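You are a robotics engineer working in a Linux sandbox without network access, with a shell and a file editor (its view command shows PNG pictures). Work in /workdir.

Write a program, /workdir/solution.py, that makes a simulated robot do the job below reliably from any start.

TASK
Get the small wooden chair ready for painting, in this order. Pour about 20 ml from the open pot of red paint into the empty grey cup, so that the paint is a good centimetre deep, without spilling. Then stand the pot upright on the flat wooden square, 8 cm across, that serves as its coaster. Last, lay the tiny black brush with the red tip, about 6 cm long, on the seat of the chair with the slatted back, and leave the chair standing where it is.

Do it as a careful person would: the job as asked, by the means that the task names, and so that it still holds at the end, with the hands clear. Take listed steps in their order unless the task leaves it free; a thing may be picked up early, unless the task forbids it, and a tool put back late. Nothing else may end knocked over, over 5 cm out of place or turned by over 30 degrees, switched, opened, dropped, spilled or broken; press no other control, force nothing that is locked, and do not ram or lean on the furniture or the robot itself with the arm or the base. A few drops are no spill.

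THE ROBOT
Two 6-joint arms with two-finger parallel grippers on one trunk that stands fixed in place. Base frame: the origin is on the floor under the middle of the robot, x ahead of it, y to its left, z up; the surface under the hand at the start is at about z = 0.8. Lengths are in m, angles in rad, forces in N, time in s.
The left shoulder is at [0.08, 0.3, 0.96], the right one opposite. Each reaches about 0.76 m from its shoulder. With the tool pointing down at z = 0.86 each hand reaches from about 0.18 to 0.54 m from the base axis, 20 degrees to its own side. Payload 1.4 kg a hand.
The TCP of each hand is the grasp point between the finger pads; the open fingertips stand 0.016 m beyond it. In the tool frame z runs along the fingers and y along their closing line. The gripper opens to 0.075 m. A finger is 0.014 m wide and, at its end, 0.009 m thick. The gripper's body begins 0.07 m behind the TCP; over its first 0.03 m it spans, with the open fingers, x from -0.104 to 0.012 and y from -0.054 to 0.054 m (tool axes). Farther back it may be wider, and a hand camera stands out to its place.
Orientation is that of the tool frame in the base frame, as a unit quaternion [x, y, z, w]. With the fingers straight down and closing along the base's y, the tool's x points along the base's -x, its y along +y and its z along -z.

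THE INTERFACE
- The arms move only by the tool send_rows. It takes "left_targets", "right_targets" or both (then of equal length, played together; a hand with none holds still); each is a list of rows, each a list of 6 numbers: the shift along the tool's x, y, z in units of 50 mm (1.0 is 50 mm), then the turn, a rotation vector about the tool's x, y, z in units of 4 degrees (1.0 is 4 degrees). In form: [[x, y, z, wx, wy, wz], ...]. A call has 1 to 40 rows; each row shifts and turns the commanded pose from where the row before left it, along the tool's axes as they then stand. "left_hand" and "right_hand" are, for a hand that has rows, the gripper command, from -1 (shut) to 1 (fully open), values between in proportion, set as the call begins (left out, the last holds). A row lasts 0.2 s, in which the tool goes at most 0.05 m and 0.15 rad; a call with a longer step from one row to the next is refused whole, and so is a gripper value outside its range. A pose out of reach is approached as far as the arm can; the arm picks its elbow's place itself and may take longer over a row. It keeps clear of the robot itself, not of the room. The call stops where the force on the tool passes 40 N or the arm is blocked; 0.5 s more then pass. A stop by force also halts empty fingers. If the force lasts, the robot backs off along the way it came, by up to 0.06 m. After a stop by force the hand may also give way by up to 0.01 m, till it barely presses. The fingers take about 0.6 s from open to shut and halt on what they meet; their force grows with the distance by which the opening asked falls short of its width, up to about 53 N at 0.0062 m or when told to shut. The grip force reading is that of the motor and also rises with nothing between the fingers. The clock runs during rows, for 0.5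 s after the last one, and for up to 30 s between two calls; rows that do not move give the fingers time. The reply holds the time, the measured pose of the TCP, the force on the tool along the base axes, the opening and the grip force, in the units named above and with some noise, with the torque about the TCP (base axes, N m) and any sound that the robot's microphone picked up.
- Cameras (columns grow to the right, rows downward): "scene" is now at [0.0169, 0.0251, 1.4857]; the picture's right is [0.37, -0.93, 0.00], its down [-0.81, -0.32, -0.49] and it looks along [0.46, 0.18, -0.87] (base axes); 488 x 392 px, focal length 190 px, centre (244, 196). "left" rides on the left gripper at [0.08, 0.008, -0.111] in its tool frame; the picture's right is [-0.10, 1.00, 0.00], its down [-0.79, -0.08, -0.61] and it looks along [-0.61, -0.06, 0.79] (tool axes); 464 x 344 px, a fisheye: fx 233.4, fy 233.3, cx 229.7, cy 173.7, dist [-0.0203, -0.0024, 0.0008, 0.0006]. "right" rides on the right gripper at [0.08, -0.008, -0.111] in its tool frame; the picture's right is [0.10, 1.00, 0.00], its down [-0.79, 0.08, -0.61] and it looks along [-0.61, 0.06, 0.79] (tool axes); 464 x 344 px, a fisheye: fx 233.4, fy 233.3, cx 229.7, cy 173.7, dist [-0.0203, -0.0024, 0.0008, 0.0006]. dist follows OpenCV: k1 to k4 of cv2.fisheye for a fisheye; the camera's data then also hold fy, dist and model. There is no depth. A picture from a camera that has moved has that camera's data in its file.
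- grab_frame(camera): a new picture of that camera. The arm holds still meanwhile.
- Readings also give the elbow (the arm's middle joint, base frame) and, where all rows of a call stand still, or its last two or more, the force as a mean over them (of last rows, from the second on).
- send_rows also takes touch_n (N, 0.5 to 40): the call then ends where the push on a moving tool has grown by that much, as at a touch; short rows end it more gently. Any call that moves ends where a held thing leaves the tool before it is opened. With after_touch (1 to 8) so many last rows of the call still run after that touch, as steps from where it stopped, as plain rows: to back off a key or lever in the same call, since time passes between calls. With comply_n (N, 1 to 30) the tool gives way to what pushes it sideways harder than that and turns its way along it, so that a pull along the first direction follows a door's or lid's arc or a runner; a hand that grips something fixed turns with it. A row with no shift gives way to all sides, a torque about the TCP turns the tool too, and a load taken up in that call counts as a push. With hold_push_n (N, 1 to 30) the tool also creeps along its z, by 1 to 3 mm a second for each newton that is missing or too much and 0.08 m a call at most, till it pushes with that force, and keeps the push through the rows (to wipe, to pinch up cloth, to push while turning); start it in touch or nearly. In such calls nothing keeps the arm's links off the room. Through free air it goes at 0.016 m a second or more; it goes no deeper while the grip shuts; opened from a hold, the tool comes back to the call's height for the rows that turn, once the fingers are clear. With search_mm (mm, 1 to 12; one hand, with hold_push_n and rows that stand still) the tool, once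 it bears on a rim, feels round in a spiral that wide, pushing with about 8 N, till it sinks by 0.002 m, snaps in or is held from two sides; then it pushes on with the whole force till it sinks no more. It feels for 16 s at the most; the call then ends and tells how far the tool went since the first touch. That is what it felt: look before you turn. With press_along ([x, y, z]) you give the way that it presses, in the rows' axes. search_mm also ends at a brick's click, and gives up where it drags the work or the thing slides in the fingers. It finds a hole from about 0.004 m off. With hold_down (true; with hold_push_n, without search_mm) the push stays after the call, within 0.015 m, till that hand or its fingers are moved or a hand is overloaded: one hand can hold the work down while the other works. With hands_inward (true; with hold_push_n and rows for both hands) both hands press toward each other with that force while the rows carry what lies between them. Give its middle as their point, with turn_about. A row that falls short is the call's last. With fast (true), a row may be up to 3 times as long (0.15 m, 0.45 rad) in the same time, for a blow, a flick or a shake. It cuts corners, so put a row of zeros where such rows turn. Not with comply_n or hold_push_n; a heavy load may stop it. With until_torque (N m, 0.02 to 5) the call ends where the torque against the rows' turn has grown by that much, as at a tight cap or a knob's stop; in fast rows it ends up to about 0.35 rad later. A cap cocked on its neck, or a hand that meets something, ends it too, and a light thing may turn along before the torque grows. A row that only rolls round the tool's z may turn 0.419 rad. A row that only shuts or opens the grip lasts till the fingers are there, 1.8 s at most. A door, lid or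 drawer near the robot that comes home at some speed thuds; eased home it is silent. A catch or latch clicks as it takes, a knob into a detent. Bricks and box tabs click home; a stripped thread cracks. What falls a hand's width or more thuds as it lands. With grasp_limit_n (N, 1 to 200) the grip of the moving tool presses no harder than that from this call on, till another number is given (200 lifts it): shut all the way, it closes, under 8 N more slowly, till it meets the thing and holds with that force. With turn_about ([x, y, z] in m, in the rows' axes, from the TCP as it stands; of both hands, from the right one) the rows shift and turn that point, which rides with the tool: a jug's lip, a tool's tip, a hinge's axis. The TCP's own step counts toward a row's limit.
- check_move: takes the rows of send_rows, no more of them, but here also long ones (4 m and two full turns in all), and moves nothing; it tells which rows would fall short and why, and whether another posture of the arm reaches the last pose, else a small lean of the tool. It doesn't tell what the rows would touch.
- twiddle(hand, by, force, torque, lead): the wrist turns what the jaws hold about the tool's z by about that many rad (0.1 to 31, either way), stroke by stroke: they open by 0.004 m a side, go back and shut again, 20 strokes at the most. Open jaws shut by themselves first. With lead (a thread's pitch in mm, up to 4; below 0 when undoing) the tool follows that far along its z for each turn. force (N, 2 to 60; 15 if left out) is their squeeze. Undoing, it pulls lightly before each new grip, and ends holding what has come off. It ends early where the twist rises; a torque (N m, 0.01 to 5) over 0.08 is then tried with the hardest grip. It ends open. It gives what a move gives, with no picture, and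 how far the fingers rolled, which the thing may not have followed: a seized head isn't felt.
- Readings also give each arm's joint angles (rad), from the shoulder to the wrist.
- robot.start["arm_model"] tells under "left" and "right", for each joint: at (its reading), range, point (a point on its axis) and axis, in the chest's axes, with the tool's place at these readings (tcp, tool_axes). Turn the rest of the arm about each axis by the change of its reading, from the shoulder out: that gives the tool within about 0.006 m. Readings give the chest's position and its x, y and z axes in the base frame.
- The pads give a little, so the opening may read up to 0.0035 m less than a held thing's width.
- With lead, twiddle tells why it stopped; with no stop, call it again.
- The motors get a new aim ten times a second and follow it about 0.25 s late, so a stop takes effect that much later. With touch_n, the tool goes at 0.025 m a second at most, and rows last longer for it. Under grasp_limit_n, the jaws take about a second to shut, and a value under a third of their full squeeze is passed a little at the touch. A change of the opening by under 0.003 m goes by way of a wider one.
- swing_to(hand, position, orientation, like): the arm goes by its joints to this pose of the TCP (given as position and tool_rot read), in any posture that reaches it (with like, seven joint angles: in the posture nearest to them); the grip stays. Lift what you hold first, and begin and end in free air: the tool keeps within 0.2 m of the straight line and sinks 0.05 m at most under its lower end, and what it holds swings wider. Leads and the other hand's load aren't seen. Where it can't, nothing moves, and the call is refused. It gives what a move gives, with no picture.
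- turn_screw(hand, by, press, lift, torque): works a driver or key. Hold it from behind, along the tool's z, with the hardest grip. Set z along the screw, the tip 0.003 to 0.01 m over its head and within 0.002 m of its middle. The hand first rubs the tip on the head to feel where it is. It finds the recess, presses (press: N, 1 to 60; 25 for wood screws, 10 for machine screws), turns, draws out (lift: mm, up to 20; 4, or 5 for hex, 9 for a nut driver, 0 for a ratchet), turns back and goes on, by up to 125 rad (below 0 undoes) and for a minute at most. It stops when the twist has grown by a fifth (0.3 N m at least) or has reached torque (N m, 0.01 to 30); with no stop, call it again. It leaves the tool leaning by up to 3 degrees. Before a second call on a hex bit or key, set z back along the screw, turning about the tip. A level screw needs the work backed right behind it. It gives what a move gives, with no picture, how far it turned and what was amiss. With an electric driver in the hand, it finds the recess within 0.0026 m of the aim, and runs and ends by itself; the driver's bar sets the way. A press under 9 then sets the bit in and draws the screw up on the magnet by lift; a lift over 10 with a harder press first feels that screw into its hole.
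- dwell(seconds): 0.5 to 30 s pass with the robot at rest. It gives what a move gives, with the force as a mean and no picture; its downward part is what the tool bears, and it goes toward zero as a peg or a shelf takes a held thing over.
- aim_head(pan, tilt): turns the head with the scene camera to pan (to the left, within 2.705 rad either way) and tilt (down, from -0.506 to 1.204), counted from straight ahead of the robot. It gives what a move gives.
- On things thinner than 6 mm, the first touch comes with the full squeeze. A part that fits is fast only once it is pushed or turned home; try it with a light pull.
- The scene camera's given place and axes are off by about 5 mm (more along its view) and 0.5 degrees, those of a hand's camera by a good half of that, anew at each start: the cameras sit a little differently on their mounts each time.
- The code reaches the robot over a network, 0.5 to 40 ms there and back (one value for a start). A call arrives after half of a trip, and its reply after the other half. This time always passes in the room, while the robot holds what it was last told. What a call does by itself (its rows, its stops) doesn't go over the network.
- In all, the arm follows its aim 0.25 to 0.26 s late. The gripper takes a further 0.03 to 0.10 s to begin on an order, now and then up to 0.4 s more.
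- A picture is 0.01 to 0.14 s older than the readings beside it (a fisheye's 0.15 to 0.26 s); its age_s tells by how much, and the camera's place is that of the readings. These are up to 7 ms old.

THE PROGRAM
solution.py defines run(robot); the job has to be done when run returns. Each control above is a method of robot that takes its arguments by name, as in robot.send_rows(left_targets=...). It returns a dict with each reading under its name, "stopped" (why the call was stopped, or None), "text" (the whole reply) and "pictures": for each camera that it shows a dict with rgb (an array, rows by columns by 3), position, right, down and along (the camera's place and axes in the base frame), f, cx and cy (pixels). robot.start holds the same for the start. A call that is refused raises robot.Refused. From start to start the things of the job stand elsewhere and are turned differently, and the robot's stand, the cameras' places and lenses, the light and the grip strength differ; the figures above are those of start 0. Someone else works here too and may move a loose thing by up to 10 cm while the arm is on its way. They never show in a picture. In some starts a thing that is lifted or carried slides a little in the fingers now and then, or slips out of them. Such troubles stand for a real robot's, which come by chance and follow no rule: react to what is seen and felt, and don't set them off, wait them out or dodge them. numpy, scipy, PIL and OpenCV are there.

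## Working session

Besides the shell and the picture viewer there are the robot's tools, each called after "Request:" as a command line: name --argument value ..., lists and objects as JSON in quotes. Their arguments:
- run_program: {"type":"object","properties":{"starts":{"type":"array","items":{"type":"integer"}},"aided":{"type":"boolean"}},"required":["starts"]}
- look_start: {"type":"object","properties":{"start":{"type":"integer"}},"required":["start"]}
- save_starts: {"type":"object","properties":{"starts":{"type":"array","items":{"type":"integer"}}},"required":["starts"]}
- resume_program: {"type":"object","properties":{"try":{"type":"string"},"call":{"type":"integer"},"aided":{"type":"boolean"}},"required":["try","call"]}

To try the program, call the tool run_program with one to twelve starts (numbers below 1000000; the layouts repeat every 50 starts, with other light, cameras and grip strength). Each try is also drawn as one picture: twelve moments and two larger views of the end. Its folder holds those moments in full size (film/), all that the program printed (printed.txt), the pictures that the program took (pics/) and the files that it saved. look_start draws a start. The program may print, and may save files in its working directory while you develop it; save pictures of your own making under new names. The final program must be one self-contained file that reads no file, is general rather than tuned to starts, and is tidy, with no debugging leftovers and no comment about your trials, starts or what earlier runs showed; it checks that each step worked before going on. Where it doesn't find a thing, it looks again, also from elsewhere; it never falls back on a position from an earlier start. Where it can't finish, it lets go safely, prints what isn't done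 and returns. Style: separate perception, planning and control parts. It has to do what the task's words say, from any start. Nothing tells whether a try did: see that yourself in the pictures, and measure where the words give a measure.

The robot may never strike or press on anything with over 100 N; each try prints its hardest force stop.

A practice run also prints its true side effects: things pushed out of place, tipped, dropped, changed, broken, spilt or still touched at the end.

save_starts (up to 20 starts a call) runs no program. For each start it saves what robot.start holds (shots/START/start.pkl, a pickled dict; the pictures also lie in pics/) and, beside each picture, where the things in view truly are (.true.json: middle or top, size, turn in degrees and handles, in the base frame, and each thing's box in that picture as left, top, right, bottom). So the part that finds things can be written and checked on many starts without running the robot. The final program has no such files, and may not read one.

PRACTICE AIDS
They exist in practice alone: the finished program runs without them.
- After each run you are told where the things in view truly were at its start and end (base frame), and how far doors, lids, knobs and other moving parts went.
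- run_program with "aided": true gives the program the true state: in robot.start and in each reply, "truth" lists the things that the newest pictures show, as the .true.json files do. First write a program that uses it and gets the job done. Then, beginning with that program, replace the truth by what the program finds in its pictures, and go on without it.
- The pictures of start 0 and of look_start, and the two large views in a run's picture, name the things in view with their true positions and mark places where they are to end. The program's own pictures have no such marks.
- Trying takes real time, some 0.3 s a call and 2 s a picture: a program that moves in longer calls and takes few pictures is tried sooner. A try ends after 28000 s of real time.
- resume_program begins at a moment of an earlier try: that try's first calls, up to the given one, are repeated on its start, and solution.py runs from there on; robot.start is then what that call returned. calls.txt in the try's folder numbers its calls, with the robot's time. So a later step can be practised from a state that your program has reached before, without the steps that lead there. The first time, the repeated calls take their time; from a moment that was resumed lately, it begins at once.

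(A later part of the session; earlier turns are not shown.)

```bash
cd /workdir && cat src/e_task.py
```

```text
# ======================================================================================
# The job: looking, fetching, pouring and putting down, each checked before the next
# ======================================================================================

HEAD_AIMS = ((0.1, 0.62), (0.15, 0.93), (-0.4, 0.7), (0.6, 0.7))
SEARCH_SPOTS = ((0.5, 0.14), (0.5, -0.08), (0.48, 0.36), (0.66, 0.22), (0.66, 0.0), (0.45, -0.28), (0.64, -0.22))
SQUEEZE = {POT: 30.0, BRUSH: 20.0}
HELD_OPENING = {POT: (0.040, 0.052), BRUSH: (0.0012, 0.008)}
WANTED_ML, LEAST_ML, TRIES = 20.0, 15.0, 8
MOST_OFF_COASTER, MOST_OFF_SEAT = (0.014, 0.018, 0.022), 0.024


def reachable(side, tool, give):
    """The tool's pose, leaning a little if the reach needs it; the arm may fall short by `give`."""
    tool = standoff(side, tool, 0.0, rad(8))
    if reach_slack(side, tool, give) < 0.0:
        raise Trouble(f"the {side} arm cannot reach so far")
    return tool


class Job:
    def __init__(self, robot):
        self.robot = robot
        self.arms = {side: Arm(robot, side) for side in SIDES}
        self.scene = Scene()
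        self.planner = Planner(self.scene)
        self.aim = None
        self.missed_at_last_look = dict.fromkeys(THINGS, 0)
        self.most_tilt, self.surplus = FIRST_DROP_TILT, 0.0

    # ---- looking ---------------------------------------------------------------------

    def head_picture(self, aim):
        if aim != self.aim:
            self.robot.aim_head(pan=aim[0], tilt=aim[1])
            self.aim = aim
        screens = sum((arm_obstacle(arm.side, arm.joints, arm.opening, arm.load)
                       for arm in self.arms.values()), NO_BALLS)
        return Picture(self.robot.grab_frame(camera="scene")["pictures"]["scene"], screens)

    def hand_picture(self, arm):
        screens = hand_screens(arm.pose, arm.opening)
        return Picture(self.robot.grab_frame(camera=arm.side)["pictures"][arm.side], screens)

    def missing(self, things=THINGS):
        held = [arm.grip.thing for arm in self.arms.values() if arm.grip]
        return [thing for thing in things if thing not in self.scene.poses and thing not in held]

    def look_down(self, things, spot, radius):
        """Seeks things with a free hand's camera from above a spot of the table."""
        rating, tool, arm = max(((*self.planner.vantage(arm.side, spot), arm) for arm in self.arms.values()
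                                 if not arm.grip), key=lambda option: option[0])
        if rating > 0.05:
            self.travel(arm, tool)
            picture = self.hand_picture(arm)
            self.park()
            self.scene.seek(picture, things, spot, radius)

    def inspect(self, thing):
        """Checks from right above what has been taken for a thing from afar."""
        self.look_down([thing], self.scene.poses.pop(thing).pos[:2], 0.08)
        if thing not in self.scene.poses:
            self.scene.doubt(thing)

    def look_round(self, needed):
        """Seeks with the head; returns a picture of the table with no arm in it, if it took one."""
        overview = None
        for aim in HEAD_AIMS[:1] + HEAD_AIMS:
            picture = self.head_picture(aim)
            if aim == HEAD_AIMS[0]:
                self.scene.follow(picture)
            if all(arm.parked for arm in self.arms.values()):
                overview, sought = overview or picture, self.missing()
                self.scene.seek(picture, sought)
                if CHAIR in sought and CHAIR in self.scene.poses:
                    note("scene", self.scene.poses)
                    self.inspect(CHAIR)
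            if not self.missing(needed):
                break
            self.park()
        return overview

    def survey(self, *needed):
        """Brings the scene up to date, looking again and from elsewhere for the needed things."""
        needed += (CHAIR,)
        overview = self.look_round(needed)
        for spot in SEARCH_SPOTS:
            sought = self.missing(needed)
            if not sought:
                break
            self.look_down(sought, spot, 0.16)
            for thing in sought:
                if thing in self.scene.poses and norm(self.scene.poses[thing].pos[:2] - spot) > 0.1:
                    self.inspect(thing)
        note("scene", self.scene.poses)
        if overview:
            self.scene.map_ground(overview)
        if self.missing(needed):
            self.scene.doubted.clear()
            self.withdraw()
            raise Trouble(f"the {self.missing(needed)[0].name} is nowhere to be seen")

    def sight(self, arm, thing, expected, reach, picture, turns=(0.0,), least_visible=0.0):
        """The thing's pose as this arm's readings would have it, or None if it is not there."""
        shift = expected.pos - self.scene.poses[thing].pos
        others = {other: pose.shifted(shift) for other, pose in self.scene.poses.items()
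                  if other is not thing and pose.pos[2] > self.scene.poses[thing].pos[2] - 0.004}
        sighting = track(picture.behind(body_balls(others) + arm.held), thing, expected, reach, FROM_HAND, turns)
        note("sight", thing, expected, sighting, arm)
        return sighting.pose if sighting and sighting.visible > least_visible else None

    def recognise(self, arm, thing, picture):
        """The first close look at a thing: it must be the right one, and stand as was planned for."""
        planned = self.scene.poses[thing]
        seen = self.sight(arm, thing, planned, 0.04, picture, SMALL_TURNS[:len(thing.yaws)], 0.5)
        if seen is None or norm(seen.pos - planned.pos) > 0.05:
            return None
        return seen if thing is not CUP or has_colours(picture, CUP, seen.pos, close_cup_colours) else None

    def place_neighbours(self, arm, landmark, picture):
        """Places the tall things beside a landmark by the look that has just placed that."""
        correction = self.scene.corrections[landmark][arm.side]
        for thing, planned in list(self.scene.poses.items()):
            if thing in (POT, CUP, CHAIR) and 0.0 < norm(planned.pos - self.scene.poses[landmark].pos) < 0.18:
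                seen = self.sight(arm, thing, correction @ planned, 0.026, picture, least_visible=0.65)
                if seen and norm(seen.pos - correction.point(planned.pos)) < 0.035:
                    middle = (correction.inverse() @ seen).point(thing.middle)
                    self.scene.place(thing, Pose(vector(*middle[:2], planned.pos[2]), correction.rot.T @ seen.rot))

    def check_hold(self, arm, picture=None):
        """Checks that the fingers hold their thing, and measures how the pot lies in them."""
        grip = arm.grip
        low, high = HELD_OPENING[grip.thing]
        if not low < arm.opening < high:
            arm.grip = None
            raise Trouble(f"the {grip.thing.name} is not in the hand")
        if grip.thing is POT:
            sighting = track(picture or self.hand_picture(arm), POT, arm.pose @ grip.hold, 0.012, IN_HAND)
            note("hold", grip.thing, arm.pose @ grip.hold, sighting, arm)
            if sighting:
                grip.hold = arm.pose.inverse() @ sighting.pose

    # ---- moving ----------------------------------------------------------------------

    def travel(self, arm, goal, pace=None):
        """Takes the hand to a pose in free air, with as much room as can be had."""
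        goal = forward(arm.side, nearest_joints(arm.side, goal))
        space = CarrySpace(arm.side, arm.grip.hold) if arm.holds_pot else JointSpace(arm.side)
        checker = self.planner.checker(arm.side, arm.opening, arm.load)
        checker.obstacles += [arm_obstacle(other.side, other.joints, other.opening)
                              for other in self.arms.values() if other is not arm]
        for margin in (0.045, 0.033, 0.02, 0.008):
            path = plan_path(space, checker, arm.pose, goal, margin, arm.offset)
            if path is not None:
                note("travel", margin * 1000, checker.clearance(path, arm.offset).min() * 1000, checker.clearance(path, arm.offset)[-1] * 1000)
                return arm.follow(path, pace or (CARRY if arm.grip else BRISK))
        raise Trouble(f"there is no free way for the {arm.side} arm")

    def park(self):
        """Takes both arms out of the head camera's view, with what they hold."""
        for arm in self.arms.values():
            if not arm.parked:
                height = min(arm.pose.pos[2] + 0.06 if CHAIR in self.scene.poses else 1.03, 1.03)
                spare = rad(30) - (arm.pose @ arm.grip.hold).tilt if arm.holds_pot else rad(50)
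                arm.follow(plan_rise(arm.side, arm.pose, height, max(spare, 0.0)), CARRY if arm.grip else BRISK)
                self.travel(arm, parked_pose(arm.side, np.pi - arm.grip.hold.tilt) if arm.holds_pot
                            else parked_pose(arm.side))
                arm.offset = np.zeros(3)

    def withdraw(self):
        """Leaves what the hands hold at a bare place and parks both arms."""
        for arm in self.arms.values():
            if arm.grip:
                if CHAIR not in self.scene.poses:
                    self.park()
                self.put_on_table(arm, self.planner.setting_aside(arm.grip, arm.pose))
        self.park()

    def correct(self, arm, landmark, first=False, needed=True):
        """Looks at a thing and notes the correction from planned poses to this arm's readings."""
        planned, corrections = self.scene.poses[landmark], self.scene.corrections[landmark]
        picture = self.hand_picture(arm)
        if arm.grip:
            self.check_hold(arm, picture)
        if first:
            seen = self.recognise(arm, landmark, picture)
        else:
            seen = self.sight(arm, landmark, corrections[arm.side] @ planned, 0.012, picture)
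        if seen is None and not needed:
            return corrections[arm.side]
        if seen is None:
            (self.scene.doubt if first else self.scene.forget)(landmark)
            self.scene.seek(picture.behind(arm.held), [landmark], planned.pos[:2], 0.14)
            raise Trouble(f"the {landmark.name} is not where it was expected")
        corrections[arm.side] = seen @ planned.inverse()
        arm.offset = arm.pose.pos - corrections[arm.side].inverse().point(arm.pose.pos)
        if first:
            self.place_neighbours(arm, landmark, picture)
        return corrections[arm.side]

    def home_in(self, grip, landmark, plan, last, lean=3.5):
        """Nears the pose that the plan chooses at a thing to within `last`, looking three times,
        and plans anew after the first look. Returns the pose and its correction. Where the last
        look has failed twice after good ones, the view from there is poor and may be done without."""
        def above(distance):
            return standoff(arm.side, correction @ grip.tool(pose), distance, lean * max(distance, 0.03))

        def choose(like=None):
            rating, chosen = plan(grip, like)
            note("plan", rating)
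            if rating == 0.0:
                raise Trouble(f"the {arm.side} arm cannot reach the {landmark.name} like this")
            return chosen

        arm = self.arms[grip.side]
        pose = choose()
        for _ in range(3):
            self.travel(arm, self.planner.lookout(arm.side, arm.opening, arm.load, grip.tool(pose), lean * FAR))
            correction = self.correct(arm, landmark, first=True)
            earlier, pose = pose, choose(pose)
            if turn_between(earlier, pose) < rad(20):
                break
        self.travel(arm, above(NEAR), CARRY)
        correction = self.correct(arm, landmark)
        arm.line(above(last), GENTLE)
        needed = self.missed_at_last_look[landmark] < 2
        self.missed_at_last_look[landmark] += 1
        correction = self.correct(arm, landmark, needed=needed)
        self.missed_at_last_look[landmark] = 0
        return pose, correction

    def back_off(self, arm, distance):
        arm.line(standoff(arm.side, arm.pose, distance, 3.5 * distance), CARRY)

    # ---- handling --------------------------------------------------------------------

    def pick(self, grip):
        arm, thing = self.arms[grip.side], grip.thing
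        arm.set_opening(OPENINGS[thing])
        pose, correction = self.home_in(grip, thing, self.planner.picking, 0.014)
        pose = correction @ pose
        goal = reachable(arm.side, grip.tool(pose), 0.002)
        if thing is BRUSH:
            arm.line(goal.shifted(0.006 * UP), GENTLE, 0.0015)
            if not arm.lower_until_touch(goal, 0.016):
                raise Trouble("the fingers did not meet the table")
            arm.ease(-0.0025)
        else:
            arm.line(goal, GENTLE, 0.002)
        arm.squeeze(SQUEEZE[thing])
        hold = arm.pose.inverse() @ pose if thing is POT else grip.hold
        arm.grip = replace(grip, hold=Pose(hold.pos * [1, 0, 1], grip.hold.rot), liking=1.0)
        self.scene.forget(thing)
        arm.line(arm.pose.shifted(0.012 * UP), GENTLE)
        self.back_off(arm, 0.04)
        self.check_hold(arm)

    def put_down(self, arm, pose, correction, doubt):
        """Sets the held thing down by feel, from as much above as its height is in doubt.
        Returns the pose in which it is then seen."""
        grip = arm.grip
        goal = reachable(arm.side, grip.tool(correction @ pose), 0.005)
        arm.line(goal.shifted(doubt * UP), GENTLE, 0.0015)
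        if not arm.lower_until_touch(goal, doubt + 0.012):
            raise Trouble(f"the {grip.thing.name} met nothing to rest on")
        note("touch", (arm.pose.pos - goal.pos) * 1000)
        left_at = arm.pose @ grip.hold
        arm.ease(0.001)
        note("eased", (arm.pose.pos - goal.pos) * 1000)
        arm.let_go(min(OPENINGS[grip.thing], arm.opening + 0.014 if grip.thing is BRUSH else 1.0))
        self.scene.place(grip.thing, pose)
        self.back_off(arm, NEAR)
        expected = Pose(left_at.pos, correction.rot @ yawed(pose.yaw))
        seen = self.sight(arm, grip.thing, expected, 0.016, self.hand_picture(arm))
        self.back_off(arm, FAR - NEAR)
        if seen is None:
            self.scene.forget(grip.thing)
            raise Trouble(f"the {grip.thing.name} is not where it was put down")
        return seen

    def put_on_table(self, arm, pose):
        self.travel(arm, standoff(arm.side, arm.grip.tool(pose), 0.07, 0.25))
        self.put_down(arm, pose, Pose(np.zeros(3)), 0.024)

    def put_on(self, thing, support, plan):
        """Fetches a thing and puts it on another; returns how far from that one's middle it ends."""
        arm = self.fetch(thing, plan, support)
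        pose, correction = self.home_in(arm.grip, support, plan, 0.02)
        seen = correction.inverse() @ self.put_down(arm, pose, correction, 0.007)
        self.scene.place(thing, Pose(vector(*seen.pos[:2], pose.pos[2]), seen.rot))
        self.park()
        note("on seat" if thing is BRUSH else "on coaster", self.scene.poses[support].inverse().point(seen.pos) * 1000)
        return self.scene.poses[support].inverse().point(seen.pos)[:2]

    def fetch(self, thing, use, needed):
        """Gets the thing into a hand in a grip that suits its use; returns that arm."""
        for _ in range(3):
            self.survey(thing, needed)
            held = next((arm.grip for arm in self.arms.values() if arm.grip), None)
            grip, stopover = self.planner.fetching(thing, use, held)
            if grip is None:
                self.park()
                for doubtful in [needed] if held else [needed, thing]:
                    self.inspect(doubtful)
                raise Trouble(f"there is no way to bring the {thing.name} to the {needed.name}")
            note("fetch", grip, stopover)
            arm = self.arms[grip.side]
            if not held:
                self.pick(grip)
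            if stopover is None:
                return arm
            self.put_on_table(arm, stopover)
            self.withdraw()
        raise Trouble(f"no grip on the {thing.name} suits its use")

    @property
    def poured(self):
        """Millilitres in the cup: what the pot cannot hold at its greatest tilt so far, plus
        what the paint's depth has shown to be in there beyond that."""
        return pot_capacity(FIRST_DROP_TILT) - pot_capacity(self.most_tilt) + self.surplus

    def tip(self, arm, cup, azimuth, goal):
        """Tips the pot over the cup, in stages between which both are sighted anew.
        While no paint runs, the pot may stay a little short of its place."""
        tilt = angle_between((arm.pose @ arm.grip.hold).axis(2), cup.axis(2))
        for stage in [*np.arange(max(tilt + rad(6), rad(35)), goal - rad(1.5), rad(6)), goal]:
            tilts = np.linspace(tilt, stage, 12)[1:]
            tools = arm.grip.tool(pouring_pose(arm.grip, cup, azimuth, tilts))
            reached = reach_slack(arm.side, tools, np.interp(tilts, rad([32, 38]), [RESTING_GIVE, 0.0])) > 0.001
            arm.follow(nearest_joints(arm.side, tools)[reached], TIPPING if stage > rad(38) else GENTLE)
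            picture = self.hand_picture(arm)
            self.check_hold(arm, picture)
            if angle_between(picture.camera.pos - cup.point(CUP.middle), cup.axis(2)) < rad(76):
                cup = blend(cup, self.sight(arm, CUP, cup, 0.01, picture) or cup, 0.5)
            tilt = angle_between((arm.pose @ arm.grip.hold).axis(2), cup.axis(2))
            self.most_tilt = max(self.most_tilt, tilt)
            note("tilt", np.degrees([stage, tilt]))
        return cup

    def gauge(self, arm, cup, reach):
        """Checks the amount poured against the paint's depth; False where that is hidden.
        The depth is the rougher measure, so a small difference counts only in part."""
        picture = self.hand_picture(arm)
        cup = self.sight(arm, CUP, cup, reach, picture)
        depth = cup and paint_depth(picture.behind(arm.held), cup)
        if depth is not None:
            self.surplus = 0.0
            difference = millilitres(depth) - self.poured
            self.surplus = difference - np.clip(0.65 * difference, -3.5, 3.5)
        note("depth", np.degrees(self.most_tilt), self.poured, depth and millilitres(depth))
        return depth is not None

    # ---- the three steps -------------------------------------------------------------

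    def pour(self):
        arm = self.fetch(POT, self.planner.pouring, CUP)
        resting, correction = self.home_in(arm.grip, CUP, self.planner.pouring, 0.0, lean=0.0)
        cup, gauged = correction @ self.scene.poses[CUP], False
        self.scene.tests[CUP] = used_cup_colours
        for _ in range(4):
            if self.poured > WANTED_ML - 1.5 or self.most_tilt > FULLEST_TILT:
                break
            more = min(WANTED_ML - self.poured, 0.65 * WANTED_ML)
            goal = min(tilt_for_more(self.most_tilt, more), FULLEST_TILT + rad(3))
            try:
                cup = self.tip(arm, cup, resting.yaw, goal)
                arm.wait(5.0)
            finally:
                if arm.grip:
                    cup = self.tip(arm, cup, resting.yaw, resting.tilt)
            arm.wait(4.0)
            gauged = self.gauge(arm, cup, 0.008)
        arm.wait(20.0)
        arm.line(standoff(arm.side, arm.pose, NEAR, 0.0), GENTLE)
        rating, beside = self.planner.looking_into_cup(arm.grip, resting)
        if not gauged and rating > 0.0:
            self.travel(arm, correction @ arm.grip.tool(beside))
            self.gauge(arm, cup, 0.02)
        if self.poured < LEAST_ML and self.most_tilt < FULLEST_TILT:
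            raise Trouble("there is too little paint in the cup")

    def stand_pot(self):
        self.survey(POT, COASTER)
        for allowed in MOST_OFF_COASTER:
            if self.scene.off_coaster() > 0.01:
                self.put_on(POT, COASTER, self.planner.standing_on_coaster)
                self.survey(POT, COASTER)
            note("on coaster", self.scene.off_coaster() * 1000)
            if self.scene.off_coaster() < allowed:
                return
        raise Trouble("the pot stands over the coaster's edge")

    def lay_brush(self):
        if np.abs(self.put_on(BRUSH, CHAIR, self.planner.laying_on_seat)).max() > MOST_OFF_SEAT:
            raise Trouble("the brush lies at the seat's edge")

    def recover(self):
        """Backs away from whatever went wrong."""
        for arm in self.arms.values():
            if arm.grip and arm.opening < HELD_OPENING[arm.grip.thing][0]:
                arm.grip = None
            if not arm.parked:
                with contextlib.suppress(Trouble):
                    self.back_off(arm, NEAR)

    def carry_out(self, step):
        """Tries a step till it has worked or the tries are used up."""
        for _ in range(TRIES):
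            try:
                if not any(arm.grip for arm in self.arms.values()):
                    self.withdraw()
                step()
                return True
            except Trouble as trouble:
                print(f"Trying again: {trouble}.")
                self.recover()
        return False


def run(robot):
    job = Job(robot)
    steps = [(job.pour, "pouring the paint"), (job.stand_pot, "standing the pot on its coaster"),
             (job.lay_brush, "laying the brush on the chair")]
    while steps and job.carry_out(steps[0][0]):
        print(f"Done: {steps.pop(0)[1]}.")
    job.carry_out(job.withdraw)
    if steps:
        print("Not done: " + "; ".join(name for _, name in steps) + ".")
```

```bash
cd /workdir && cat src/c1_paths.py src/c2_plans.py
```

```text
# ======================================================================================
# Planning: what is in the way, and where the hands go
# ======================================================================================

def hand_balls(opening):
    """Balls (x, y, z, radius) in the tool frame that outline the fingers and the hand."""
    half = opening / 2
    finger = [(0.0, 0.004, 0.010, 0.006), (-0.002, 0.004, -0.002, 0.008),
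              (-0.005, 0.005, -0.017, 0.011), (0.001, 0.007, -0.035, 0.010),
              (-0.022, 0.006, -0.036, 0.010), (0.003, 0.008, -0.052, 0.011),
              (-0.022, 0.008, -0.056, 0.010), (-0.045, 0.008, -0.056, 0.010),
              (-0.070, 0.008, -0.064, 0.009), (0.005, 0.010, -0.068, 0.010)]
    balls = [(x, s * (half + y), z, r) for x, y, z, r in finger for s in (-1, 1)]
    balls += [(x, 0.0, z, 0.010) for x, z in ((-0.022, -0.038), (-0.045, -0.056), (-0.01, -0.056))]
    wide = max(half + 0.004, 0.029)
    balls += [(x, y, -0.083, 0.014) for x in (-0.091, -0.068, -0.046, -0.024, -0.001)
              for y in (-wide, -wide / 3, wide / 3, wide)]
    balls += [(-HAND_OFFSET, 0.0, z, 0.032) for z in (-0.12, -0.15, -0.18)]
    balls += [(-0.088, 0.0, -0.118, 0.021), (0.087, 0.0, -0.119, 0.021)]
    balls += [(x, 0.0, -0.124, 0.009) for x in (0.02, 0.04, 0.06)]
    return np.array(balls)


def hand_screens(tool, opening):
    """The hand as it may hide things from its camera, whose place on it is not quite known."""
    hand = hand_balls(opening)
    doubt = np.interp(hand[:, 2], [-0.05, 0.0], [0.003, 0.0])
    return Balls(tool.points(hand[:, :3] + vector(0.0, doubt * np.sign(hand[:, 1]), 0.0)), hand[:, 3] + doubt + 0.002)


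FINGER_BALLS = 6
NO_LOAD = np.zeros((0, 4))


def robot_balls(side, joints, opening, load=NO_LOAD):
    """Centres and radii of the balls of the load, the hand and the arm, in this order."""
    tool, shoulder, elbow, wrist, yaw_axis = arm_chain(side, joints)
    local = np.vstack([load, hand_balls(opening)])
    hub = tool.point([-HAND_OFFSET, 0.0, -HAND_LENGTH])
    links = [(hub - 0.07 * yaw_axis, 0.041), (wrist, 0.045), (wrist - 0.04 * yaw_axis, 0.035)]
    links += [(wrist + k * (elbow - wrist), 0.045) for k in (0.2, 0.4, 0.6, 0.8)]
    links += [(elbow + k * (shoulder - elbow), 0.055) for k in (0.0, 0.2, 0.4)]
    centres = np.concatenate([tool.points(local[:, :3]),
                              np.stack([centre for centre, _ in links], axis=-2)], axis=-2)
    return centres, np.concatenate([local[:, 3], [radius for _, radius in links]])


class TableTop:
    @staticmethod
    def distance(points):
        return points[..., 2] - TABLE_Z


ROBOT_STAND = [Block(Pose(np.array([-0.1, 0.0, 0.7])), (0.26, 0.5, 0.18)),
               Post(np.zeros(2), 0.08, 1.0)]
WORKSPACE_EDGE = Block(Pose(np.array([0.5, -1.0, 1.0])), (1.0, 0.49, 1.0))


def arm_obstacle(side, joints, opening, load=NO_LOAD):
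    """An arm as the other arm has to see it, with room for the errors of both."""
    centres, radii = robot_balls(side, joints, opening, load)
    return Balls(centres, radii + 0.025)


def chair_obstacles(chair):
    """The seat with the legs under it, and the raked back."""
    seat = Block(chair @ Pose(vector(0.0, 0.0, SEAT_HEIGHT / 2)), SEAT_HALF + (SEAT_HEIGHT / 2,))
    rise = (CHAIR_HEIGHT - SEAT_HEIGHT) / 2
    back = chair @ Pose(vector(-0.040, 0.0, SEAT_HEIGHT + rise), turn([0.0, -0.17, 0.0]))
    return [seat, Block(back, (0.006, SEAT_HALF[1], rise + 0.001))]


@dataclass
class Checker:
    """Measures the room round one arm, with a given opening and load, among obstacles.
    The fingertips and the load may touch the `supports`; the rest of the arm may not.
    The shape of the `clutter` is only a guess, so it makes the room scant but never nil.
    `correction` takes a planned pose to the one that the arm would read there."""
    side: str
    obstacles: list
    supports: list
    clutter: Ground
    opening: float
    load: np.ndarray
    correction: Pose

    def clearance(self, joints, offset=0.0):
        centres, radii = robot_balls(self.side, joints, self.opening, self.load)
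        centres = centres - offset
        skip = len(self.load) + FINGER_BALLS
        gaps = [(shape.distance(centres) - radii).min(axis=-1) for shape in self.obstacles]
        gaps += [(shape.distance(centres) - radii)[..., skip:].min(axis=-1) for shape in self.supports]
        if self.clutter:
            gaps.append(np.maximum((self.clutter.distance(centres) - radii).min(axis=-1) + 0.005, 0.009))
        return np.min(gaps, axis=0)

    def rate(self, tools, ample=0.02, give=0.0):
        """For a batch of tool poses, from 0 (impossible) to 1 (ample room and reach)."""
        joints = nearest_joints(self.side, tools)
        slack = reach_slack(self.side, tools, give)
        if self.correction:
            slack = np.minimum(slack + 0.005, reach_slack(self.side, self.correction @ tools, give))
        rating = np.tanh(np.maximum(slack, 0.0) / (0.018 + 2 * give))
        reachable = np.flatnonzero(rating)
        for first in range(0, len(reachable), 1000):
            part = reachable[first:first + 1000]
            rating[part] *= np.tanh(np.maximum(self.clearance(joints[part]) - 0.003, 0.0) / ample)
        return rating


class JointSpace:
    """Paths of a hand that may turn as it likes."""
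    scale = np.array([0.45, 0.45, 0.35, 0.22, 0.17, 0.1])
    wander = 1 / scale

    def __init__(self, side):
        self.side = side

    def state(self, pose):
        return inverse(self.side, pose)

    @staticmethod
    def joints(states):
        return states


class CarrySpace:
    """Paths on which a held vessel stays upright enough: its position, yaw, pitch and roll."""
    scale = np.array([1.0, 1.0, 1.0, 0.12, 0.12, 0.12])
    wander = np.array([1.0, 1.0, 0.7, 6.0, 1.0, 0.0])

    def __init__(self, side, hold):
        self.side, self.hold = side, hold

    def state(self, pose):
        vessel = pose @ self.hold
        return np.append(vessel.pos, Rotation.from_matrix(vessel.rot).as_euler("ZYX"))

    def joints(self, states):
        angles = np.clip(states[:, 3:], [-np.pi, -0.6, -0.2], [np.pi, 0.3, 0.2])
        vessel = Pose(states[:, :3], Rotation.from_euler("ZYX", angles).as_matrix())
        return inverse(self.side, vessel @ self.hold.inverse())


def plan_path(space, checker, start, goal, margin, offset):
    """A joint path between two tool poses that keeps the margin, or None.

    Near the ends the margin may be as small as it is there. The search grows two
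    random trees toward each other and then cuts the corners of the route it found.
    """
    ends = np.array([space.state(start), space.state(goal)])
    end_joints = space.joints(ends)
    end_room = np.minimum(checker.clearance(end_joints, offset), margin) - 0.003
    least_slack = min(joint_slack(end_joints).min() - 0.001, 0.001)
    random = np.random.default_rng(0)

    def between(a, b):
        return np.linspace(a, b, int(norm((b - a) * space.scale) / 0.012) + 2)

    def allowed(states):
        joints = space.joints(states)
        apart = norm((states[:, None] - ends) * space.scale)
        needed = np.minimum((end_room + 0.12 * apart).min(axis=1), margin)
        return (joint_slack(joints) >= least_slack) & (checker.clearance(joints, offset) >= needed)

    def grow(tree, target):
        """Extends the tree toward the target; returns the new branch and whether it arrived."""
        branch = min(tree, key=lambda b: norm((b[-1] - target) * space.scale))
        states = between(branch[-1], target)
        blocked = np.flatnonzero(~allowed(states))
        count = blocked[0] if len(blocked) else len(states)
        if count > 2 or not len(blocked):
            branch = branch + [states[count - 1]]
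            tree.append(branch)
        return branch, not len(blocked)

    trees = [[[ends[0]]], [[ends[1]]]]
    route, arrived = grow(trees[0], ends[1])
    for attempt in range(0 if arrived else 500):
        first = attempt % 2
        centre = ends[0] + random.random() * (ends[1] - ends[0])
        spread = 0.04 + 0.14 * min(attempt / 100, 1.0)
        near, _ = grow(trees[first], centre + random.normal(size=len(centre)) * spread * space.wander)
        far, arrived = grow(trees[1 - first], near[-1])
        if arrived:
            route = near + far[-2::-1] if first == 0 else far + near[-2::-1]
            break
    if not arrived:
        return None
    path = np.vstack([between(a, b) for a, b in zip(route, route[1:])])
    for _ in range(80 if len(route) > 2 else 0):
        i, j = np.sort(random.choice(len(path), 2, replace=False))
        short = between(path[i], path[j])
        if allowed(short).all():
            path = np.vstack([path[:i], short, path[j + 1:]])
    return space.joints(path)


def plan_rise(side, start, height, most_pitch):
    """Straight up to the height, pitching forward only as far as the wrist needs it."""
    pitches = np.linspace(0.0, most_pitch, 50)
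    across = np.cross(heading(inverse(side, start)[0]), UP)
    path = []
    for z in np.linspace(start.pos[2], max(height, start.pos[2]), 15):
        poses = Pose(vector(start.pos[0], start.pos[1], z), turn(pitches[:, None] * across) @ start.rot)
        joints = inverse(side, poses)
        usable = np.flatnonzero(joint_slack(joints) > 0.002)
        if not len(usable):
            break
        path.append(joints[usable[0]])
        pitches = pitches[usable[0]:]
    return np.array(path).reshape(-1, 6)


def parked_pose(side, pitch=0.45):
    """Folded and swung outward, out of the head camera's view of the table."""
    swing = {"left": 1.15, "right": -0.2}[side]
    return forward(side, np.array([swing, -0.45, 1.85, min(1.5 - pitch, 1.4), 0.0, 0.0]))


FAR, NEAR = 0.10, 0.045
OPENINGS = {POT: FULL_OPENING, BRUSH: 0.024}
ALL_ROUND = rad(np.arange(-180, 180, 6))
POUR_HEIGHT, LOWEST_CAMERA, RESTING_GIVE = 0.013, 0.04, 0.012
FIRST_DROP_TILT, FULLEST_TILT = rad(41), rad(64)


@dataclass
class Grip:
    """A way of holding a thing: `hold` is its pose in the tool's frame."""
    side: str
    thing: Thing
    hold: Pose
    liking: float = 1.0

    @property
    def load(self):
        return np.column_stack([self.hold.points(self.thing.body[:, :3]), self.thing.body[:, 3]])

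    def tool(self, pose):
        return pose @ self.hold.inverse()


def pot_grips(side):
    """From above for pouring, or pitched forward, higher up and less deep, for a long reach."""
    for pitch in (5, 10, 15, 20, 25, 30, 36, 44, 50, 56):
        height, depth = (np.interp(pitch, [20, 56], ends) for ends in ([0.030, 0.034], [0.0, 0.008]))
        tool = Pose(height * UP, tool_rotation(0.0, rad(pitch))) @ Pose(-depth * UP)
        yield Grip(side, POT, tool.inverse())


def brush_grips(side):
    """Across the handle, with the fingertips on the table; best with both equally low."""
    for end, pitch, lean in itertools.product(rad([0, 180]), rad(np.arange(-20, 51, 10)), rad([0, -7, 7])):
        tips = Pose(vector(np.mean(BRUSH_HANDLE), 0.0, 0.005 * abs(np.sin(pitch))),
                    turn([lean, 0.0, 0.0]) @ tool_rotation(end, pitch))
        liking = np.exp(-(lean / 0.2) ** 2 - (pitch / 1.3) ** 2)
        yield Grip(side, BRUSH, (tips @ Pose(-FINGERTIP * UP)).inverse(), liking)


def standoff(side, tools, distance, most_lean):
    """The tools drawn back along their fingers, leaning outward as far as the reach needs it."""
    leans = np.linspace(0.0, most_lean, 5).reshape((-1,) + (1,) * tools.pos.ndim)
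    rot = turn(leans * np.cross(heading(inverse(side, tools)[..., 0]), UP)) @ tools.rot
    poses = Pose(tools.pos - distance * rot[..., 2], rot)
    worth = np.minimum(reach_slack(side, poses), 0.008 + 0.15 * distance) - 1e-3 * leans[..., 0]
    return poses[(np.argmax(worth, axis=0), *np.indices(worth.shape[1:]))]


def pouring_pose(grip, cup, azimuth, tilt):
    """The pot, tipped back over the cup. Paint runs from its lip down its wall, so both the
    lip and the edge of the foot below it are kept over the cup's mouth. The pot is held
    higher while nothing runs, and where the hand's camera would come near the table."""
    height = CUP_HEIGHT + POUR_HEIGHT + np.interp(tilt, [rad(30), FIRST_DROP_TILT], [0.012, 0.0])
    pot = Pose(vector(POT_HEIGHT * np.sin(tilt) / 2, 0.0, height), pitched(tilt))
    pot = pot @ Pose(vector(POT_RADIUS, 0.0, 0.0))
    lift = np.maximum(LOWEST_CAMERA - grip.tool(pot).point(CAMERA_IN_TOOL)[..., 2:], 0.0)
    return Pose(cup.pos, align(UP, cup.axis(2)) @ yawed(azimuth)) @ pot.shifted(lift * UP)


def pot_capacity(tilt):
    """Millilitres that the pot can hold at a tilt."""
    radius, height = POT_INSIDE
    across = np.linspace(-1.0, 1.0, 201)
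    depths = np.maximum(height - radius * (across + 1) * np.tan(tilt)[..., None], 0.0)
    return 4e6 * radius ** 2 * np.mean(np.sqrt(1 - across ** 2) * depths, axis=-1)


def tilt_for_more(tilt, amount):
    """The tilt at which so many more millilitres have left the pot than at the given one."""
    tilts = rad(np.arange(80.0, 20.0, -1.0))
    return np.interp(pot_capacity(tilt) - amount, pot_capacity(tilts), tilts)


def thing_obstacles(thing, pose):
    """The shapes of a thing; the first is the one on which something may be set down."""
    if thing is CHAIR:
        return chair_obstacles(pose)
    if thing is COASTER:
        return [Block(pose, COASTER_HALF + (COASTER_HEIGHT,))]
    if thing is BRUSH:
        return [Block(pose, (BRUSH_HALF, BRUSH_RADIUS, 2 * BRUSH_RADIUS))]
    radius, height = (POT_RADIUS, POT_HEIGHT) if thing is POT else (CUP_RADIUS, CUP_HEIGHT)
    return [Post(pose.pos, radius, height + pose.pos[2] - TABLE_Z)]


class Planner:
    """Chooses grips, places and paths in a scene; every choice is rated from 0 to 1.
    A choice that is made again with `like`, the earlier pose, keeps near that if it can."""

    def __init__(self, scene):
        self.scene = scene

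    def checker(self, side, opening, load=NO_LOAD, without=None, support=None, landmark=None):
        """`support` is TableTop or the thing that the load is to come near."""
        obstacles, supports = ROBOT_STAND + [WORKSPACE_EDGE], []
        (supports if support else obstacles).append(TableTop)
        if CHAIR not in self.scene.poses:
            obstacles.append(self.scene.chair_range)
        for thing, pose in self.scene.poses.items():
            if thing is not without:
                top, *others = thing_obstacles(thing, pose)
                (supports if thing is support else obstacles).append(top)
                obstacles += others
        correction = self.scene.corrections[landmark].get(side) if landmark else None
        return Checker(side, obstacles, supports, self.scene.ground, opening, load, correction)

    def vantage(self, side, spot):
        """The best rating and tool pose for a look down at a spot of the table."""
        azimuths, pitches = grid(ALL_ROUND, rad([0, 10, 20, 30, 40]))
        rot = tool_rotation(azimuths, pitches)
        tools = Pose(on_table(*spot).pos + 0.25 * rot[..., 2] / rot[..., 2:, 2], rot)
        return best_of(tools, self.checker(side, FULL_OPENING).rate(tools) * np.cos(pitches) ** 3)

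    def lookout(self, side, opening, load, tool, lean):
        """A pose well behind the tool's for the first close look. Till then the hand's place
        among the things is in doubt by centimetres, so it needs much room."""
        backs, asides, ups = grid([0.0, 0.03, 0.06], [0.0, -0.03, 0.03, -0.06, 0.06], [0.0, 0.02, 0.04])
        tools = Pose(tool.pos + asides[:, None] * tool.axis(1) + ups[:, None] * UP, np.tile(tool.rot, (len(ups), 1, 1)))
        tools = standoff(side, tools, FAR, lean) @ Pose(-backs[:, None] * UP)
        liking = np.exp(-(backs + np.abs(asides) + ups) / 0.6)
        return best_of(tools, liking * self.checker(side, opening, load).rate(tools, 0.03))[1]

    def rate_setting(self, grip, poses, support=TableTop, landmark=None):
        """How well the hand can take or leave its thing at each of the poses."""
        checker = self.checker(grip.side, OPENINGS[grip.thing], grip.load, grip.thing, support, landmark)
        tools = grip.tool(poses)
        rating = checker.rate(tools)
        checker.correction = None
        for distance in (NEAR, FAR):
            usable = np.flatnonzero(rating)
            if len(usable):
                above = standoff(grip.side, tools[usable], distance, 3.5 * distance)
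                rating[usable] = np.minimum(rating[usable], np.sqrt(checker.rate(above)))
        return rating

    def picking(self, grip, like=None):
        """The rating of the best way to take the thing where it stands, and its pose for that.
        The brush may be taken a little askew, since the closing fingers straighten it."""
        pose = self.scene.poses[grip.thing]
        turns = ALL_ROUND if grip.thing is POT else rad([0, -8, 8, -16, 16, -24, 24])
        liking = grip.liking * (1.0 if grip.thing is POT else np.exp(-(turns / 0.6) ** 2))
        poses = pose @ Pose(np.zeros((len(turns), 3)), yawed(turns))
        support = COASTER if grip.thing is POT else CHAIR if pose.pos[2] > TABLE_Z + 0.03 else TableTop
        return best_of(poses, liking * self.rate_setting(grip, poses, support, grip.thing), like)

    def pouring(self, grip, like=None):
        """The best rating for pouring, and the pose in which the pot rests over the cup."""
        azimuths, rests = grid(ALL_ROUND, rad([18, 25, 32]))
        cup = self.scene.poses[CUP]
        checker = self.checker(grip.side, 2 * POT_RADIUS, grip.load, POT, CUP, CUP)
        poses = pouring_pose(grip, cup, azimuths, rests)
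        resting = grip.tool(poses)
        stages = [standoff(grip.side, resting, FAR, 0.0)]
        stages += [grip.tool(pouring_pose(grip, cup, azimuths, tilt + 0 * rests))
                   for tilt in (FIRST_DROP_TILT, FULLEST_TILT)]
        ratings = [checker.rate(resting, give=RESTING_GIVE)] + [checker.rate(stage) for stage in stages]
        flatness = np.maximum([rad(150) - resting.tilt, rad(105) - stages[-1].tilt], 0.0)
        liking = np.exp(-(flatness[0] / 0.7) ** 2 - (flatness[1] / 0.45) ** 2)
        return best_of(poses, liking * np.min(ratings, axis=0), like)

    def looking_into_cup(self, grip, like):
        """A pose of the pot beside the cup from which the hand's camera sees the paint in there."""
        azimuths, pitches, distances = grid(ALL_ROUND, rad([20, 30, 40]), [0.16, 0.2, 0.24, 0.28])
        eyes = self.scene.poses[CUP].pos + distances[:, None] * unit(1.15 * UP - heading(azimuths))
        tools = Pose(eyes + CUP_HEIGHT * UP, tool_rotation(azimuths, pitches)) @ Pose(-CAMERA_IN_TOOL)
        checker = self.checker(grip.side, 2 * POT_RADIUS, grip.load, landmark=CUP)
        return best_of(tools @ grip.hold, checker.rate(tools) * np.exp(-distances / 0.3), like)

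    def standing_on_coaster(self, grip, like=None):
        coaster = self.scene.poses[COASTER]
        yaws, leans, short = grid(ALL_ROUND, rad([0, 5, 10]), [0.0, 0.005])
        places = coaster.point(COASTER_HEIGHT * UP) - short[:, None] * heading(yaws)
        poses = Pose(places + POT_RADIUS * np.sin(leans)[:, None] * UP, yawed(yaws) @ pitched(leans))
        liking = np.exp(-(leans / 0.15) ** 2 - (short / 0.008) ** 2)
        return best_of(poses, liking * self.rate_setting(grip, poses, COASTER, COASTER), like)

    def laying_on_seat(self, grip, like=None):
        """The brush may lie any way round, and the hand may lean about it."""
        yaws, leans, ahead = grid(ALL_ROUND[::2], rad(np.arange(-30, 31, 10)), [0.004, 0.012])
        closing = grip.hold.inverse().axis(1)
        rolls = leans - np.arctan(closing[2] / closing[1])
        poses = self.scene.poses[CHAIR] @ Pose(vector(ahead, 0.0, SEAT_HEIGHT + BRUSH_RADIUS),
                                               yawed(yaws) @ turn(vector(rolls, 0.0, 0.0)))
        poses = poses @ Pose(-BRUSH.middle)
        liking = np.exp(-(leans / 0.6) ** 2 - (ahead / 0.03) ** 2)
        return best_of(poses, liking * self.rate_setting(grip, poses, CHAIR, CHAIR), like)

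    def stopover(self, thing, takers, users):
        """A bare place at which one of the rated grips can leave the thing for one of the others:
        its rating, the first grip and the thing's pose there."""
        places = self.scene.ground.bare_places(0.045)
        places = places[np.random.default_rng(0).permutation(len(places))[:90]]
        index, yaws = grid(np.arange(len(places)), ALL_ROUND[::2])
        poses = Pose(places[index], yawed(yaws))
        leave, take = (np.array([rating * grip.liking * self.rate_setting(grip, poses) for rating, grip in rated])
                       for rated in (takers, users))
        take = take.max(axis=0)
        if thing is POT:
            take = take.reshape(len(places), -1).max(axis=1)[index]
        origin = self.scene.poses.get(thing, self.scene.poses.get(CUP, poses[0])).pos
        rating = leave * take * np.exp(-norm(poses.pos - origin) / 2.0)
        first, best = np.unravel_index(np.argmax(rating), rating.shape)
        return rating[first, best], takers[first][1], poses[best]

    def setting_aside(self, grip, tool):
        """A pose at a bare place, near the hand if it can be, at which to leave its thing."""
        places = self.scene.ground.bare_places(0.04)
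        index, yaws = grid(np.arange(len(places)), ALL_ROUND[::3])
        poses = Pose(places[index], yawed(yaws))
        return best_of(poses, self.rate_setting(grip, poses) * np.exp(-norm(poses.pos - tool.pos) / 0.5))[1]

    def fetching(self, thing, use, held=None):
        """The grip in which to take a thing for a use and, where no one grip serves well
        enough for both, the pose at which it is to be set down and taken anew; else None."""
        grips = [grip for side in SIDES for grip in (pot_grips if thing is POT else brush_grips)(side)]
        takers = [(1.0, held)] if held else best_rated([(self.picking(grip)[0], grip) for grip in grips], 16)
        rating, grip = max(((taking * use(grip)[0], grip) for taking, grip in takers),
                           key=lambda rated: rated[0], default=(0.0, None))
        if rating < 0.4 and takers:
            level = [grip for grip in grips if grip.liking > 0.7 and grip.hold.rot[1, 1] > 0.999]
            users = best_rated([(use(grip)[0], grip) for grip in level], 4)
            relayed, first, pose = self.stopover(thing, takers[:4], users) if users else (0.0, None, None)
            if 0.7 * relayed > rating:
                return first, pose
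        return grip if rating > 0.0 else None, None


def best_of(poses, ratings, like=None):
    nearness = 1.0 if like is None else 1.0 + np.exp(-(turn_between(like, poses) / 0.6) ** 2)
    best = np.argmax(ratings * nearness)
    return ratings[best], poses[best]


def best_rated(rated, count):
    return sorted((pair for pair in rated if pair[0] > 0), key=lambda pair: -pair[0])[:count]
```

```bash
cd /workdir && cat src/d_control.py src/b3_scene.py; cat dev/sum.py
```

```text
# ======================================================================================
# Control: moving the soft arms exactly, gripping and feeling for a surface
# ======================================================================================

class Trouble(Exception):
    """A step did not go as planned; the caller may look again and retry."""


BRISK, CARRY, GENTLE, TIPPING = 0.028, 0.014, 0.006, 0.0025


class Arm:
    """One arm. Each joint sags under its load and, through friction, trails its command by a
    dead band that grows with that load. The command is therefore led by the sag and by the
    band in the direction of travel; what is left over is learnt on the way as a bias.
    A nearly straight arm sways if its elbow moves fast, so the elbow's step a row is limited.
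    `offset` is how far the readings were last seen to lie from the head's view of the scene."""

    SAG = np.array([0.0, 0.005, 0.002, 0.075, 0.06, 0.0])
    BAND = np.array([0.003, 0.004, 0.003, 0.003, 0.004, 0.004])
    BAND_GROWTH = np.array([0.0, 0.0105, 0.009, 0.072, 0.08, 0.0])
    ELBOW_STEP = ([0.5, 1.1], [0.012, 0.1])
    ROW_SHIFT, ROW_TURN, MOST_ROWS = 0.05, rad(4.0), 40

    def __init__(self, robot, side):
        self.robot, self.side = robot, side
        self.reading = robot.start
        self.command = self.pose
        self.bias, self.excess = np.zeros(6), np.zeros(6)
        self.grip, self.offset = None, np.zeros(3)

    @property
    def pose(self):
        rot = Rotation.from_quat(self.reading[f"{self.side}_tool_rot"]).as_matrix()
        return Pose(np.array(self.reading[f"{self.side}_position"]), rot)

    @property
    def joints(self):
        return inverse(self.side, self.pose)

    @property
    def opening(self):
        return self.reading[f"{self.side}_gripper_width"]

    @property
    def load(self):
        return self.grip.load if self.grip else NO_LOAD

    @property
    def held(self):
        return Balls(self.pose.points(self.load[:, :3]), self.load[:, 3])

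    @property
    def holds_pot(self):
        return bool(self.grip) and self.grip.thing is POT

    @property
    def parked(self):
        return np.abs(self.joints - inverse(self.side, parked_pose(self.side)))[:3].max() < 0.1

    def _sag_and_band(self, joints):
        moment = gravity_load(self.side, joints, 0.25 if self.holds_pot else 0.0)
        return self.bias + self.SAG * moment, self.BAND + self.BAND_GROWTH * np.abs(moment)

    def _lead(self):
        """How far each joint's command is ahead of the joint beyond the sag, and its band."""
        sag, band = self._sag_and_band(self.joints)
        return inverse(self.side, self.command) - self.joints - sag, band

    def wait(self, seconds):
        self.reading = self.robot.dwell(seconds=seconds)

    def _send(self, rows, **options):
        self.reading = self.robot.send_rows(**{f"{self.side}_targets": rows}, **options)
        fell_short = "out of reach" in self.reading["text"]
        if self.reading["stopped"] or fell_short:
            self.command, self.bias = self.pose, np.zeros(6)
            raise Trouble(f"the {self.side} arm stopped: {self.reading['stopped'] or 'out of reach'}")

    def _command_joints(self, joints):
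        """Sends a sequence of commanded joint vectors as rows of tool steps."""
        rows, ends = [], []
        last = self.command
        for pose in (forward(self.side, q) for q in joints):
            twist = turn_vector(last.rot.T @ pose.rot)
            parts = int(max(norm(pose.pos - last.pos) / 0.048, norm(twist) / 0.145)) + 1
            stride = (pose.pos - last.pos) / parts
            for _ in range(parts):
                row = np.concatenate([last.rot.T @ stride / self.ROW_SHIFT,
                                      twist / parts / self.ROW_TURN])
                last = Pose(last.pos + stride, last.rot @ turn(twist / parts))
                rows.append(row.tolist())
                ends.append(last)
        for first in range(0, len(rows), self.MOST_ROWS):
            batch = rows[first:first + self.MOST_ROWS]
            self.command = ends[first + len(batch) - 1]
            self._send(batch)

    def follow(self, path, pace=BRISK, learning=0.3):
        """Moves along a joint path from where the arm is; pace is the longest step a row."""
        start = self.joints
        path = np.vstack([start, path])
        if joint_slack(path).min() < min(joint_slack(start), 0.0) - 0.002:
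            raise Trouble(f"the way leads out of the {self.side} arm's reach")
        tool = forward(self.side, path)
        stretching = np.abs(np.diff(path[:, 2])) / np.interp(path[1:, 2], *self.ELBOW_STEP)
        strides = np.max([norm(np.diff(tool.pos, axis=0)), 0.25 * turn_between(tool[:-1], tool[1:]),
                          pace * stretching], axis=0)
        length = np.concatenate([[0.0], np.cumsum(strides + 1e-9)])
        count = int(np.ceil(length[-1] / pace)) + 4
        speed = np.minimum(np.minimum(np.arange(1, count + 1) / 2.5, (np.arange(count, 0, -1) / 6) ** 1.5), 1.0)
        marks = np.cumsum(speed) / speed.sum() * length[-1]
        wanted = np.stack([np.interp(marks, length, path[:, i]) for i in range(6)], axis=1)

        senses = [np.clip(np.divide(*self._lead()), -1.0, 1.0)]
        for stride in np.diff(np.vstack([start, wanted]), axis=0):
            senses.append(np.clip(senses[-1] + np.clip(stride / 0.0015, -1.0, 1.0), -1.0, 1.0))
        sag, band = self._sag_and_band(wanted)
        self._command_joints(np.clip(wanted + sag + senses[1:] * band,
                                     JOINT_LOW - [0.04, 0.04, 0.1, 0.04, 0.04, 0.03], JOINT_HIGH + 0.035))
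        note("moved", pace, (self.pose.pos - tool.pos[-1]) * 1000, length[-1] * 1000, learning)

        lead, band = self._lead()
        beyond = np.abs(lead) > band
        slid = (np.abs(senses[-1]) > 0.99) & (np.abs(self.joints - start) > 0.003)
        excess = lead - band * np.sign(np.where(beyond, lead, senses[-1]))
        self.excess = np.clip(excess, -0.012, 0.012) * (beyond | slid)
        self.bias += learning * self.excess

    def settle(self, goal, tolerance):
        for _ in range(2):
            if norm(self.pose.pos - goal.pos) < tolerance and turn_between(self.pose, goal) < 8 * tolerance:
                break
            self.bias += 0.4 * self.excess
            self.follow([nearest_joints(self.side, goal)], GENTLE)

    def line(self, goal, pace=CARRY, tolerance=None):
        """Moves the tool straight to the goal, and settles there if a tolerance is given."""
        self.follow(nearest_joints(self.side, straight_line(self.pose, goal))[1:], pace)
        if tolerance:
            self.settle(goal, tolerance)

    def lower_until_touch(self, goal, beyond, step=0.0025):
        """Steps down through the goal till the tool no longer follows; True on a touch."""
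        height = self.pose.pos[2]
        while height > goal.pos[2] - beyond:
            height -= step
            level = Pose(vector(goal.pos[0], goal.pos[1], height), goal.rot)
            self.follow([nearest_joints(self.side, level)], GENTLE, learning=0.0)
            if self.pose.pos[2] - height > 0.0042:
                return True
        return False

    def ease(self, lift):
        """Takes back the command to `lift` above the place where the tool rests."""
        self.follow([nearest_joints(self.side, self.pose.shifted(lift * UP))], GENTLE, learning=0.0)

    def set_opening(self, width):
        self._send([[0.0] * 6], **{f"{self.side}_hand": float(2 * width / FULL_OPENING - 1)})

    def let_go(self, width):
        self.grip = None
        self.set_opening(width)

    def squeeze(self, force):
        self._send([[0.0] * 6], grasp_limit_n=force, **{f"{self.side}_hand": -1.0})


class Scene:
    """Where the things stand that are in no hand, and what else is on the table.

    `marks` are the sightings by which the head found things. `corrections` holds, for each
    thing and arm, how that arm's readings were seen to err beside the thing. `chair_range`
    is the space to keep out of while the chair's place is not known.
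    """

    def __init__(self):
        self.poses, self.marks = {}, {}
        self.corrections = {thing: {} for thing in THINGS}
        self.tests = {thing: thing.colours for thing in THINGS}
        self.doubted = []
        self.ground = None
        self.chair_range = Block(on_table(0.62, 0.0), (0.3, 1.0, CHAIR_HEIGHT + 0.01))

    def place(self, thing, pose):
        self.poses[thing] = Pose(pose.pos, yawed(pose.yaw))
        self.corrections[thing] = {}

    def forget(self, thing):
        self.corrections[thing] = {}
        self.marks.pop(thing, None)
        self.poses.pop(thing, None)

    def doubt(self, thing):
        """Forgets a thing that a closer look did not find, and trusts the head's sighting less."""
        if thing in self.marks:
            self.doubted.append((thing, self.marks[thing].pose))
        self.forget(thing)

    def follow(self, picture):
        """Follows the things in the head's picture, and forgets those that have left their places."""
        for thing, pose in list(self.poses.items()):
            view, mark = picture.behind(body_balls(self.poses, without=[thing])), self.marks.get(thing)
            if mark is None:
                sighting = track(view, thing, pose, 0.024, ON_TABLE)
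                if sighting and sighting.visible > 0.9:
                    self.marks[thing] = sighting
                    self.place(thing, Pose(vector(*sighting.pose.pos[:2], pose.pos[2]), pose.rot))
                continue
            sighting = fit(view, thing, mark.pose, ON_TABLE, reaches=(3, 2, 2))
            shift = (sighting.pose.pos - mark.pose.pos) * [1, 1, 0]
            covered = thing is COASTER and self.off_coaster() < COASTER_HALF[0]
            if sighting.visible > 0.7 and sighting.score < 0.55 * mark.score and not covered:
                self.forget(thing)
            elif sighting.visible > 0.6 and sighting.score > 0.75 * mark.score and norm(shift) > 0.004:
                mark.pose = sighting.pose
                self.place(thing, pose.shifted(shift))

    def credit(self, thing, pose):
        """How likely a place is: things for the job are within reach, and not where they were missed."""
        doubts = sum(thing is other and norm(place.pos - pose.pos) < 0.02 for other, place in self.doubted)
        distance = min(norm((pose.pos - shoulder_axis(side))[:2]) for side in SIDES)
        return 0.6 ** doubts * np.interp(distance, [0.66, 0.78], [1.0, 0.6])

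    def options(self, picture, thing, spot, radius):
        """The sightings that may be the thing, best first. One on which hand and head agree counts more."""
        if not picture.from_hand:
            found = [replace(s, score=s.score * self.credit(thing, s.pose))
                     for s in candidates(picture, thing, self.tests[thing])]
        elif thing is CHAIR and thing in self.marks:
            agreed = best_near(picture, thing, self.marks[thing].pose, 0.04, FROM_HAND, SMALL_TURNS)
            found = [replace(agreed, score=1.15 * agreed.score)]
            if agreed.merit < 0.5:
                found += close_candidates(picture, thing, spot, radius)
        else:
            found = close_candidates(picture, thing, spot, radius)
        found = [s for s in found if s.merit > thing.least_scores[picture.from_hand]]
        return sorted(found, key=lambda sighting: -sighting.merit)

    def seek(self, picture, things, spot=None, radius=None):
        """Looks for the things: with the head all over the table, with a hand round a spot. The hand
        is surer of what a thing is and of how it is turned, the head of its place among the others."""
        options = {thing: self.options(picture, thing, spot, radius) for thing in things}
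        eye = picture.camera.pos
        for thing, sighting in assign(eye, options, list(self.poses.items())).items():
            if not picture.from_hand:
                self.marks[thing] = sighting
            elif thing in self.marks and norm(self.marks[thing].pose.pos - sighting.pose.pos) > 0.06:
                self.doubt(thing)
            self.place(thing, on_table(*self.marks.get(thing, sighting).pose.pos[:2], sighting.pose.yaw))
            if thing is CHAIR and picture.from_hand:
                self.chair_range = Post(sighting.pose.pos, 0.18, CHAIR_HEIGHT + 0.01)
        if POT in things and self.off_coaster() < COASTER_HALF[0]:
            ray = eye - self.poses[POT].pos
            self.place(POT, self.poses[POT].shifted(COASTER_HEIGHT * ray / ray[2]))

    def off_coaster(self):
        """How far the pot stands from the coaster's middle."""
        if POT not in self.poses or COASTER not in self.poses:
            return np.inf
        return norm((self.poses[POT].pos - self.poses[COASTER].pos)[:2])

    def map_ground(self, picture):
        self.ground = Ground(picture, body_balls(self.poses, margin=0.012))
from dev.view import *
import re
def summary(name):
    R=Run(name); T=open(f'runs/{name}/notes.txt').read().split('\n')
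    keep=[l for l in T if re.search(r'NONE|fetch|touch|depth|on coaster|on seat|Trying|Not done|cpu',l)]
    print('==',name,' | '.join(re.sub(r' +',' ',l).replace('fetch ','').replace('pitch ','p').replace('lean ','l').replace(' stop None','') for l in keep))
if __name__=='__main__':
    for d in sorted(glob.glob(f'runs/{sys.argv[1]}*'),key=lambda x:int(x.split('start')[1])): summary(d[5:])
```

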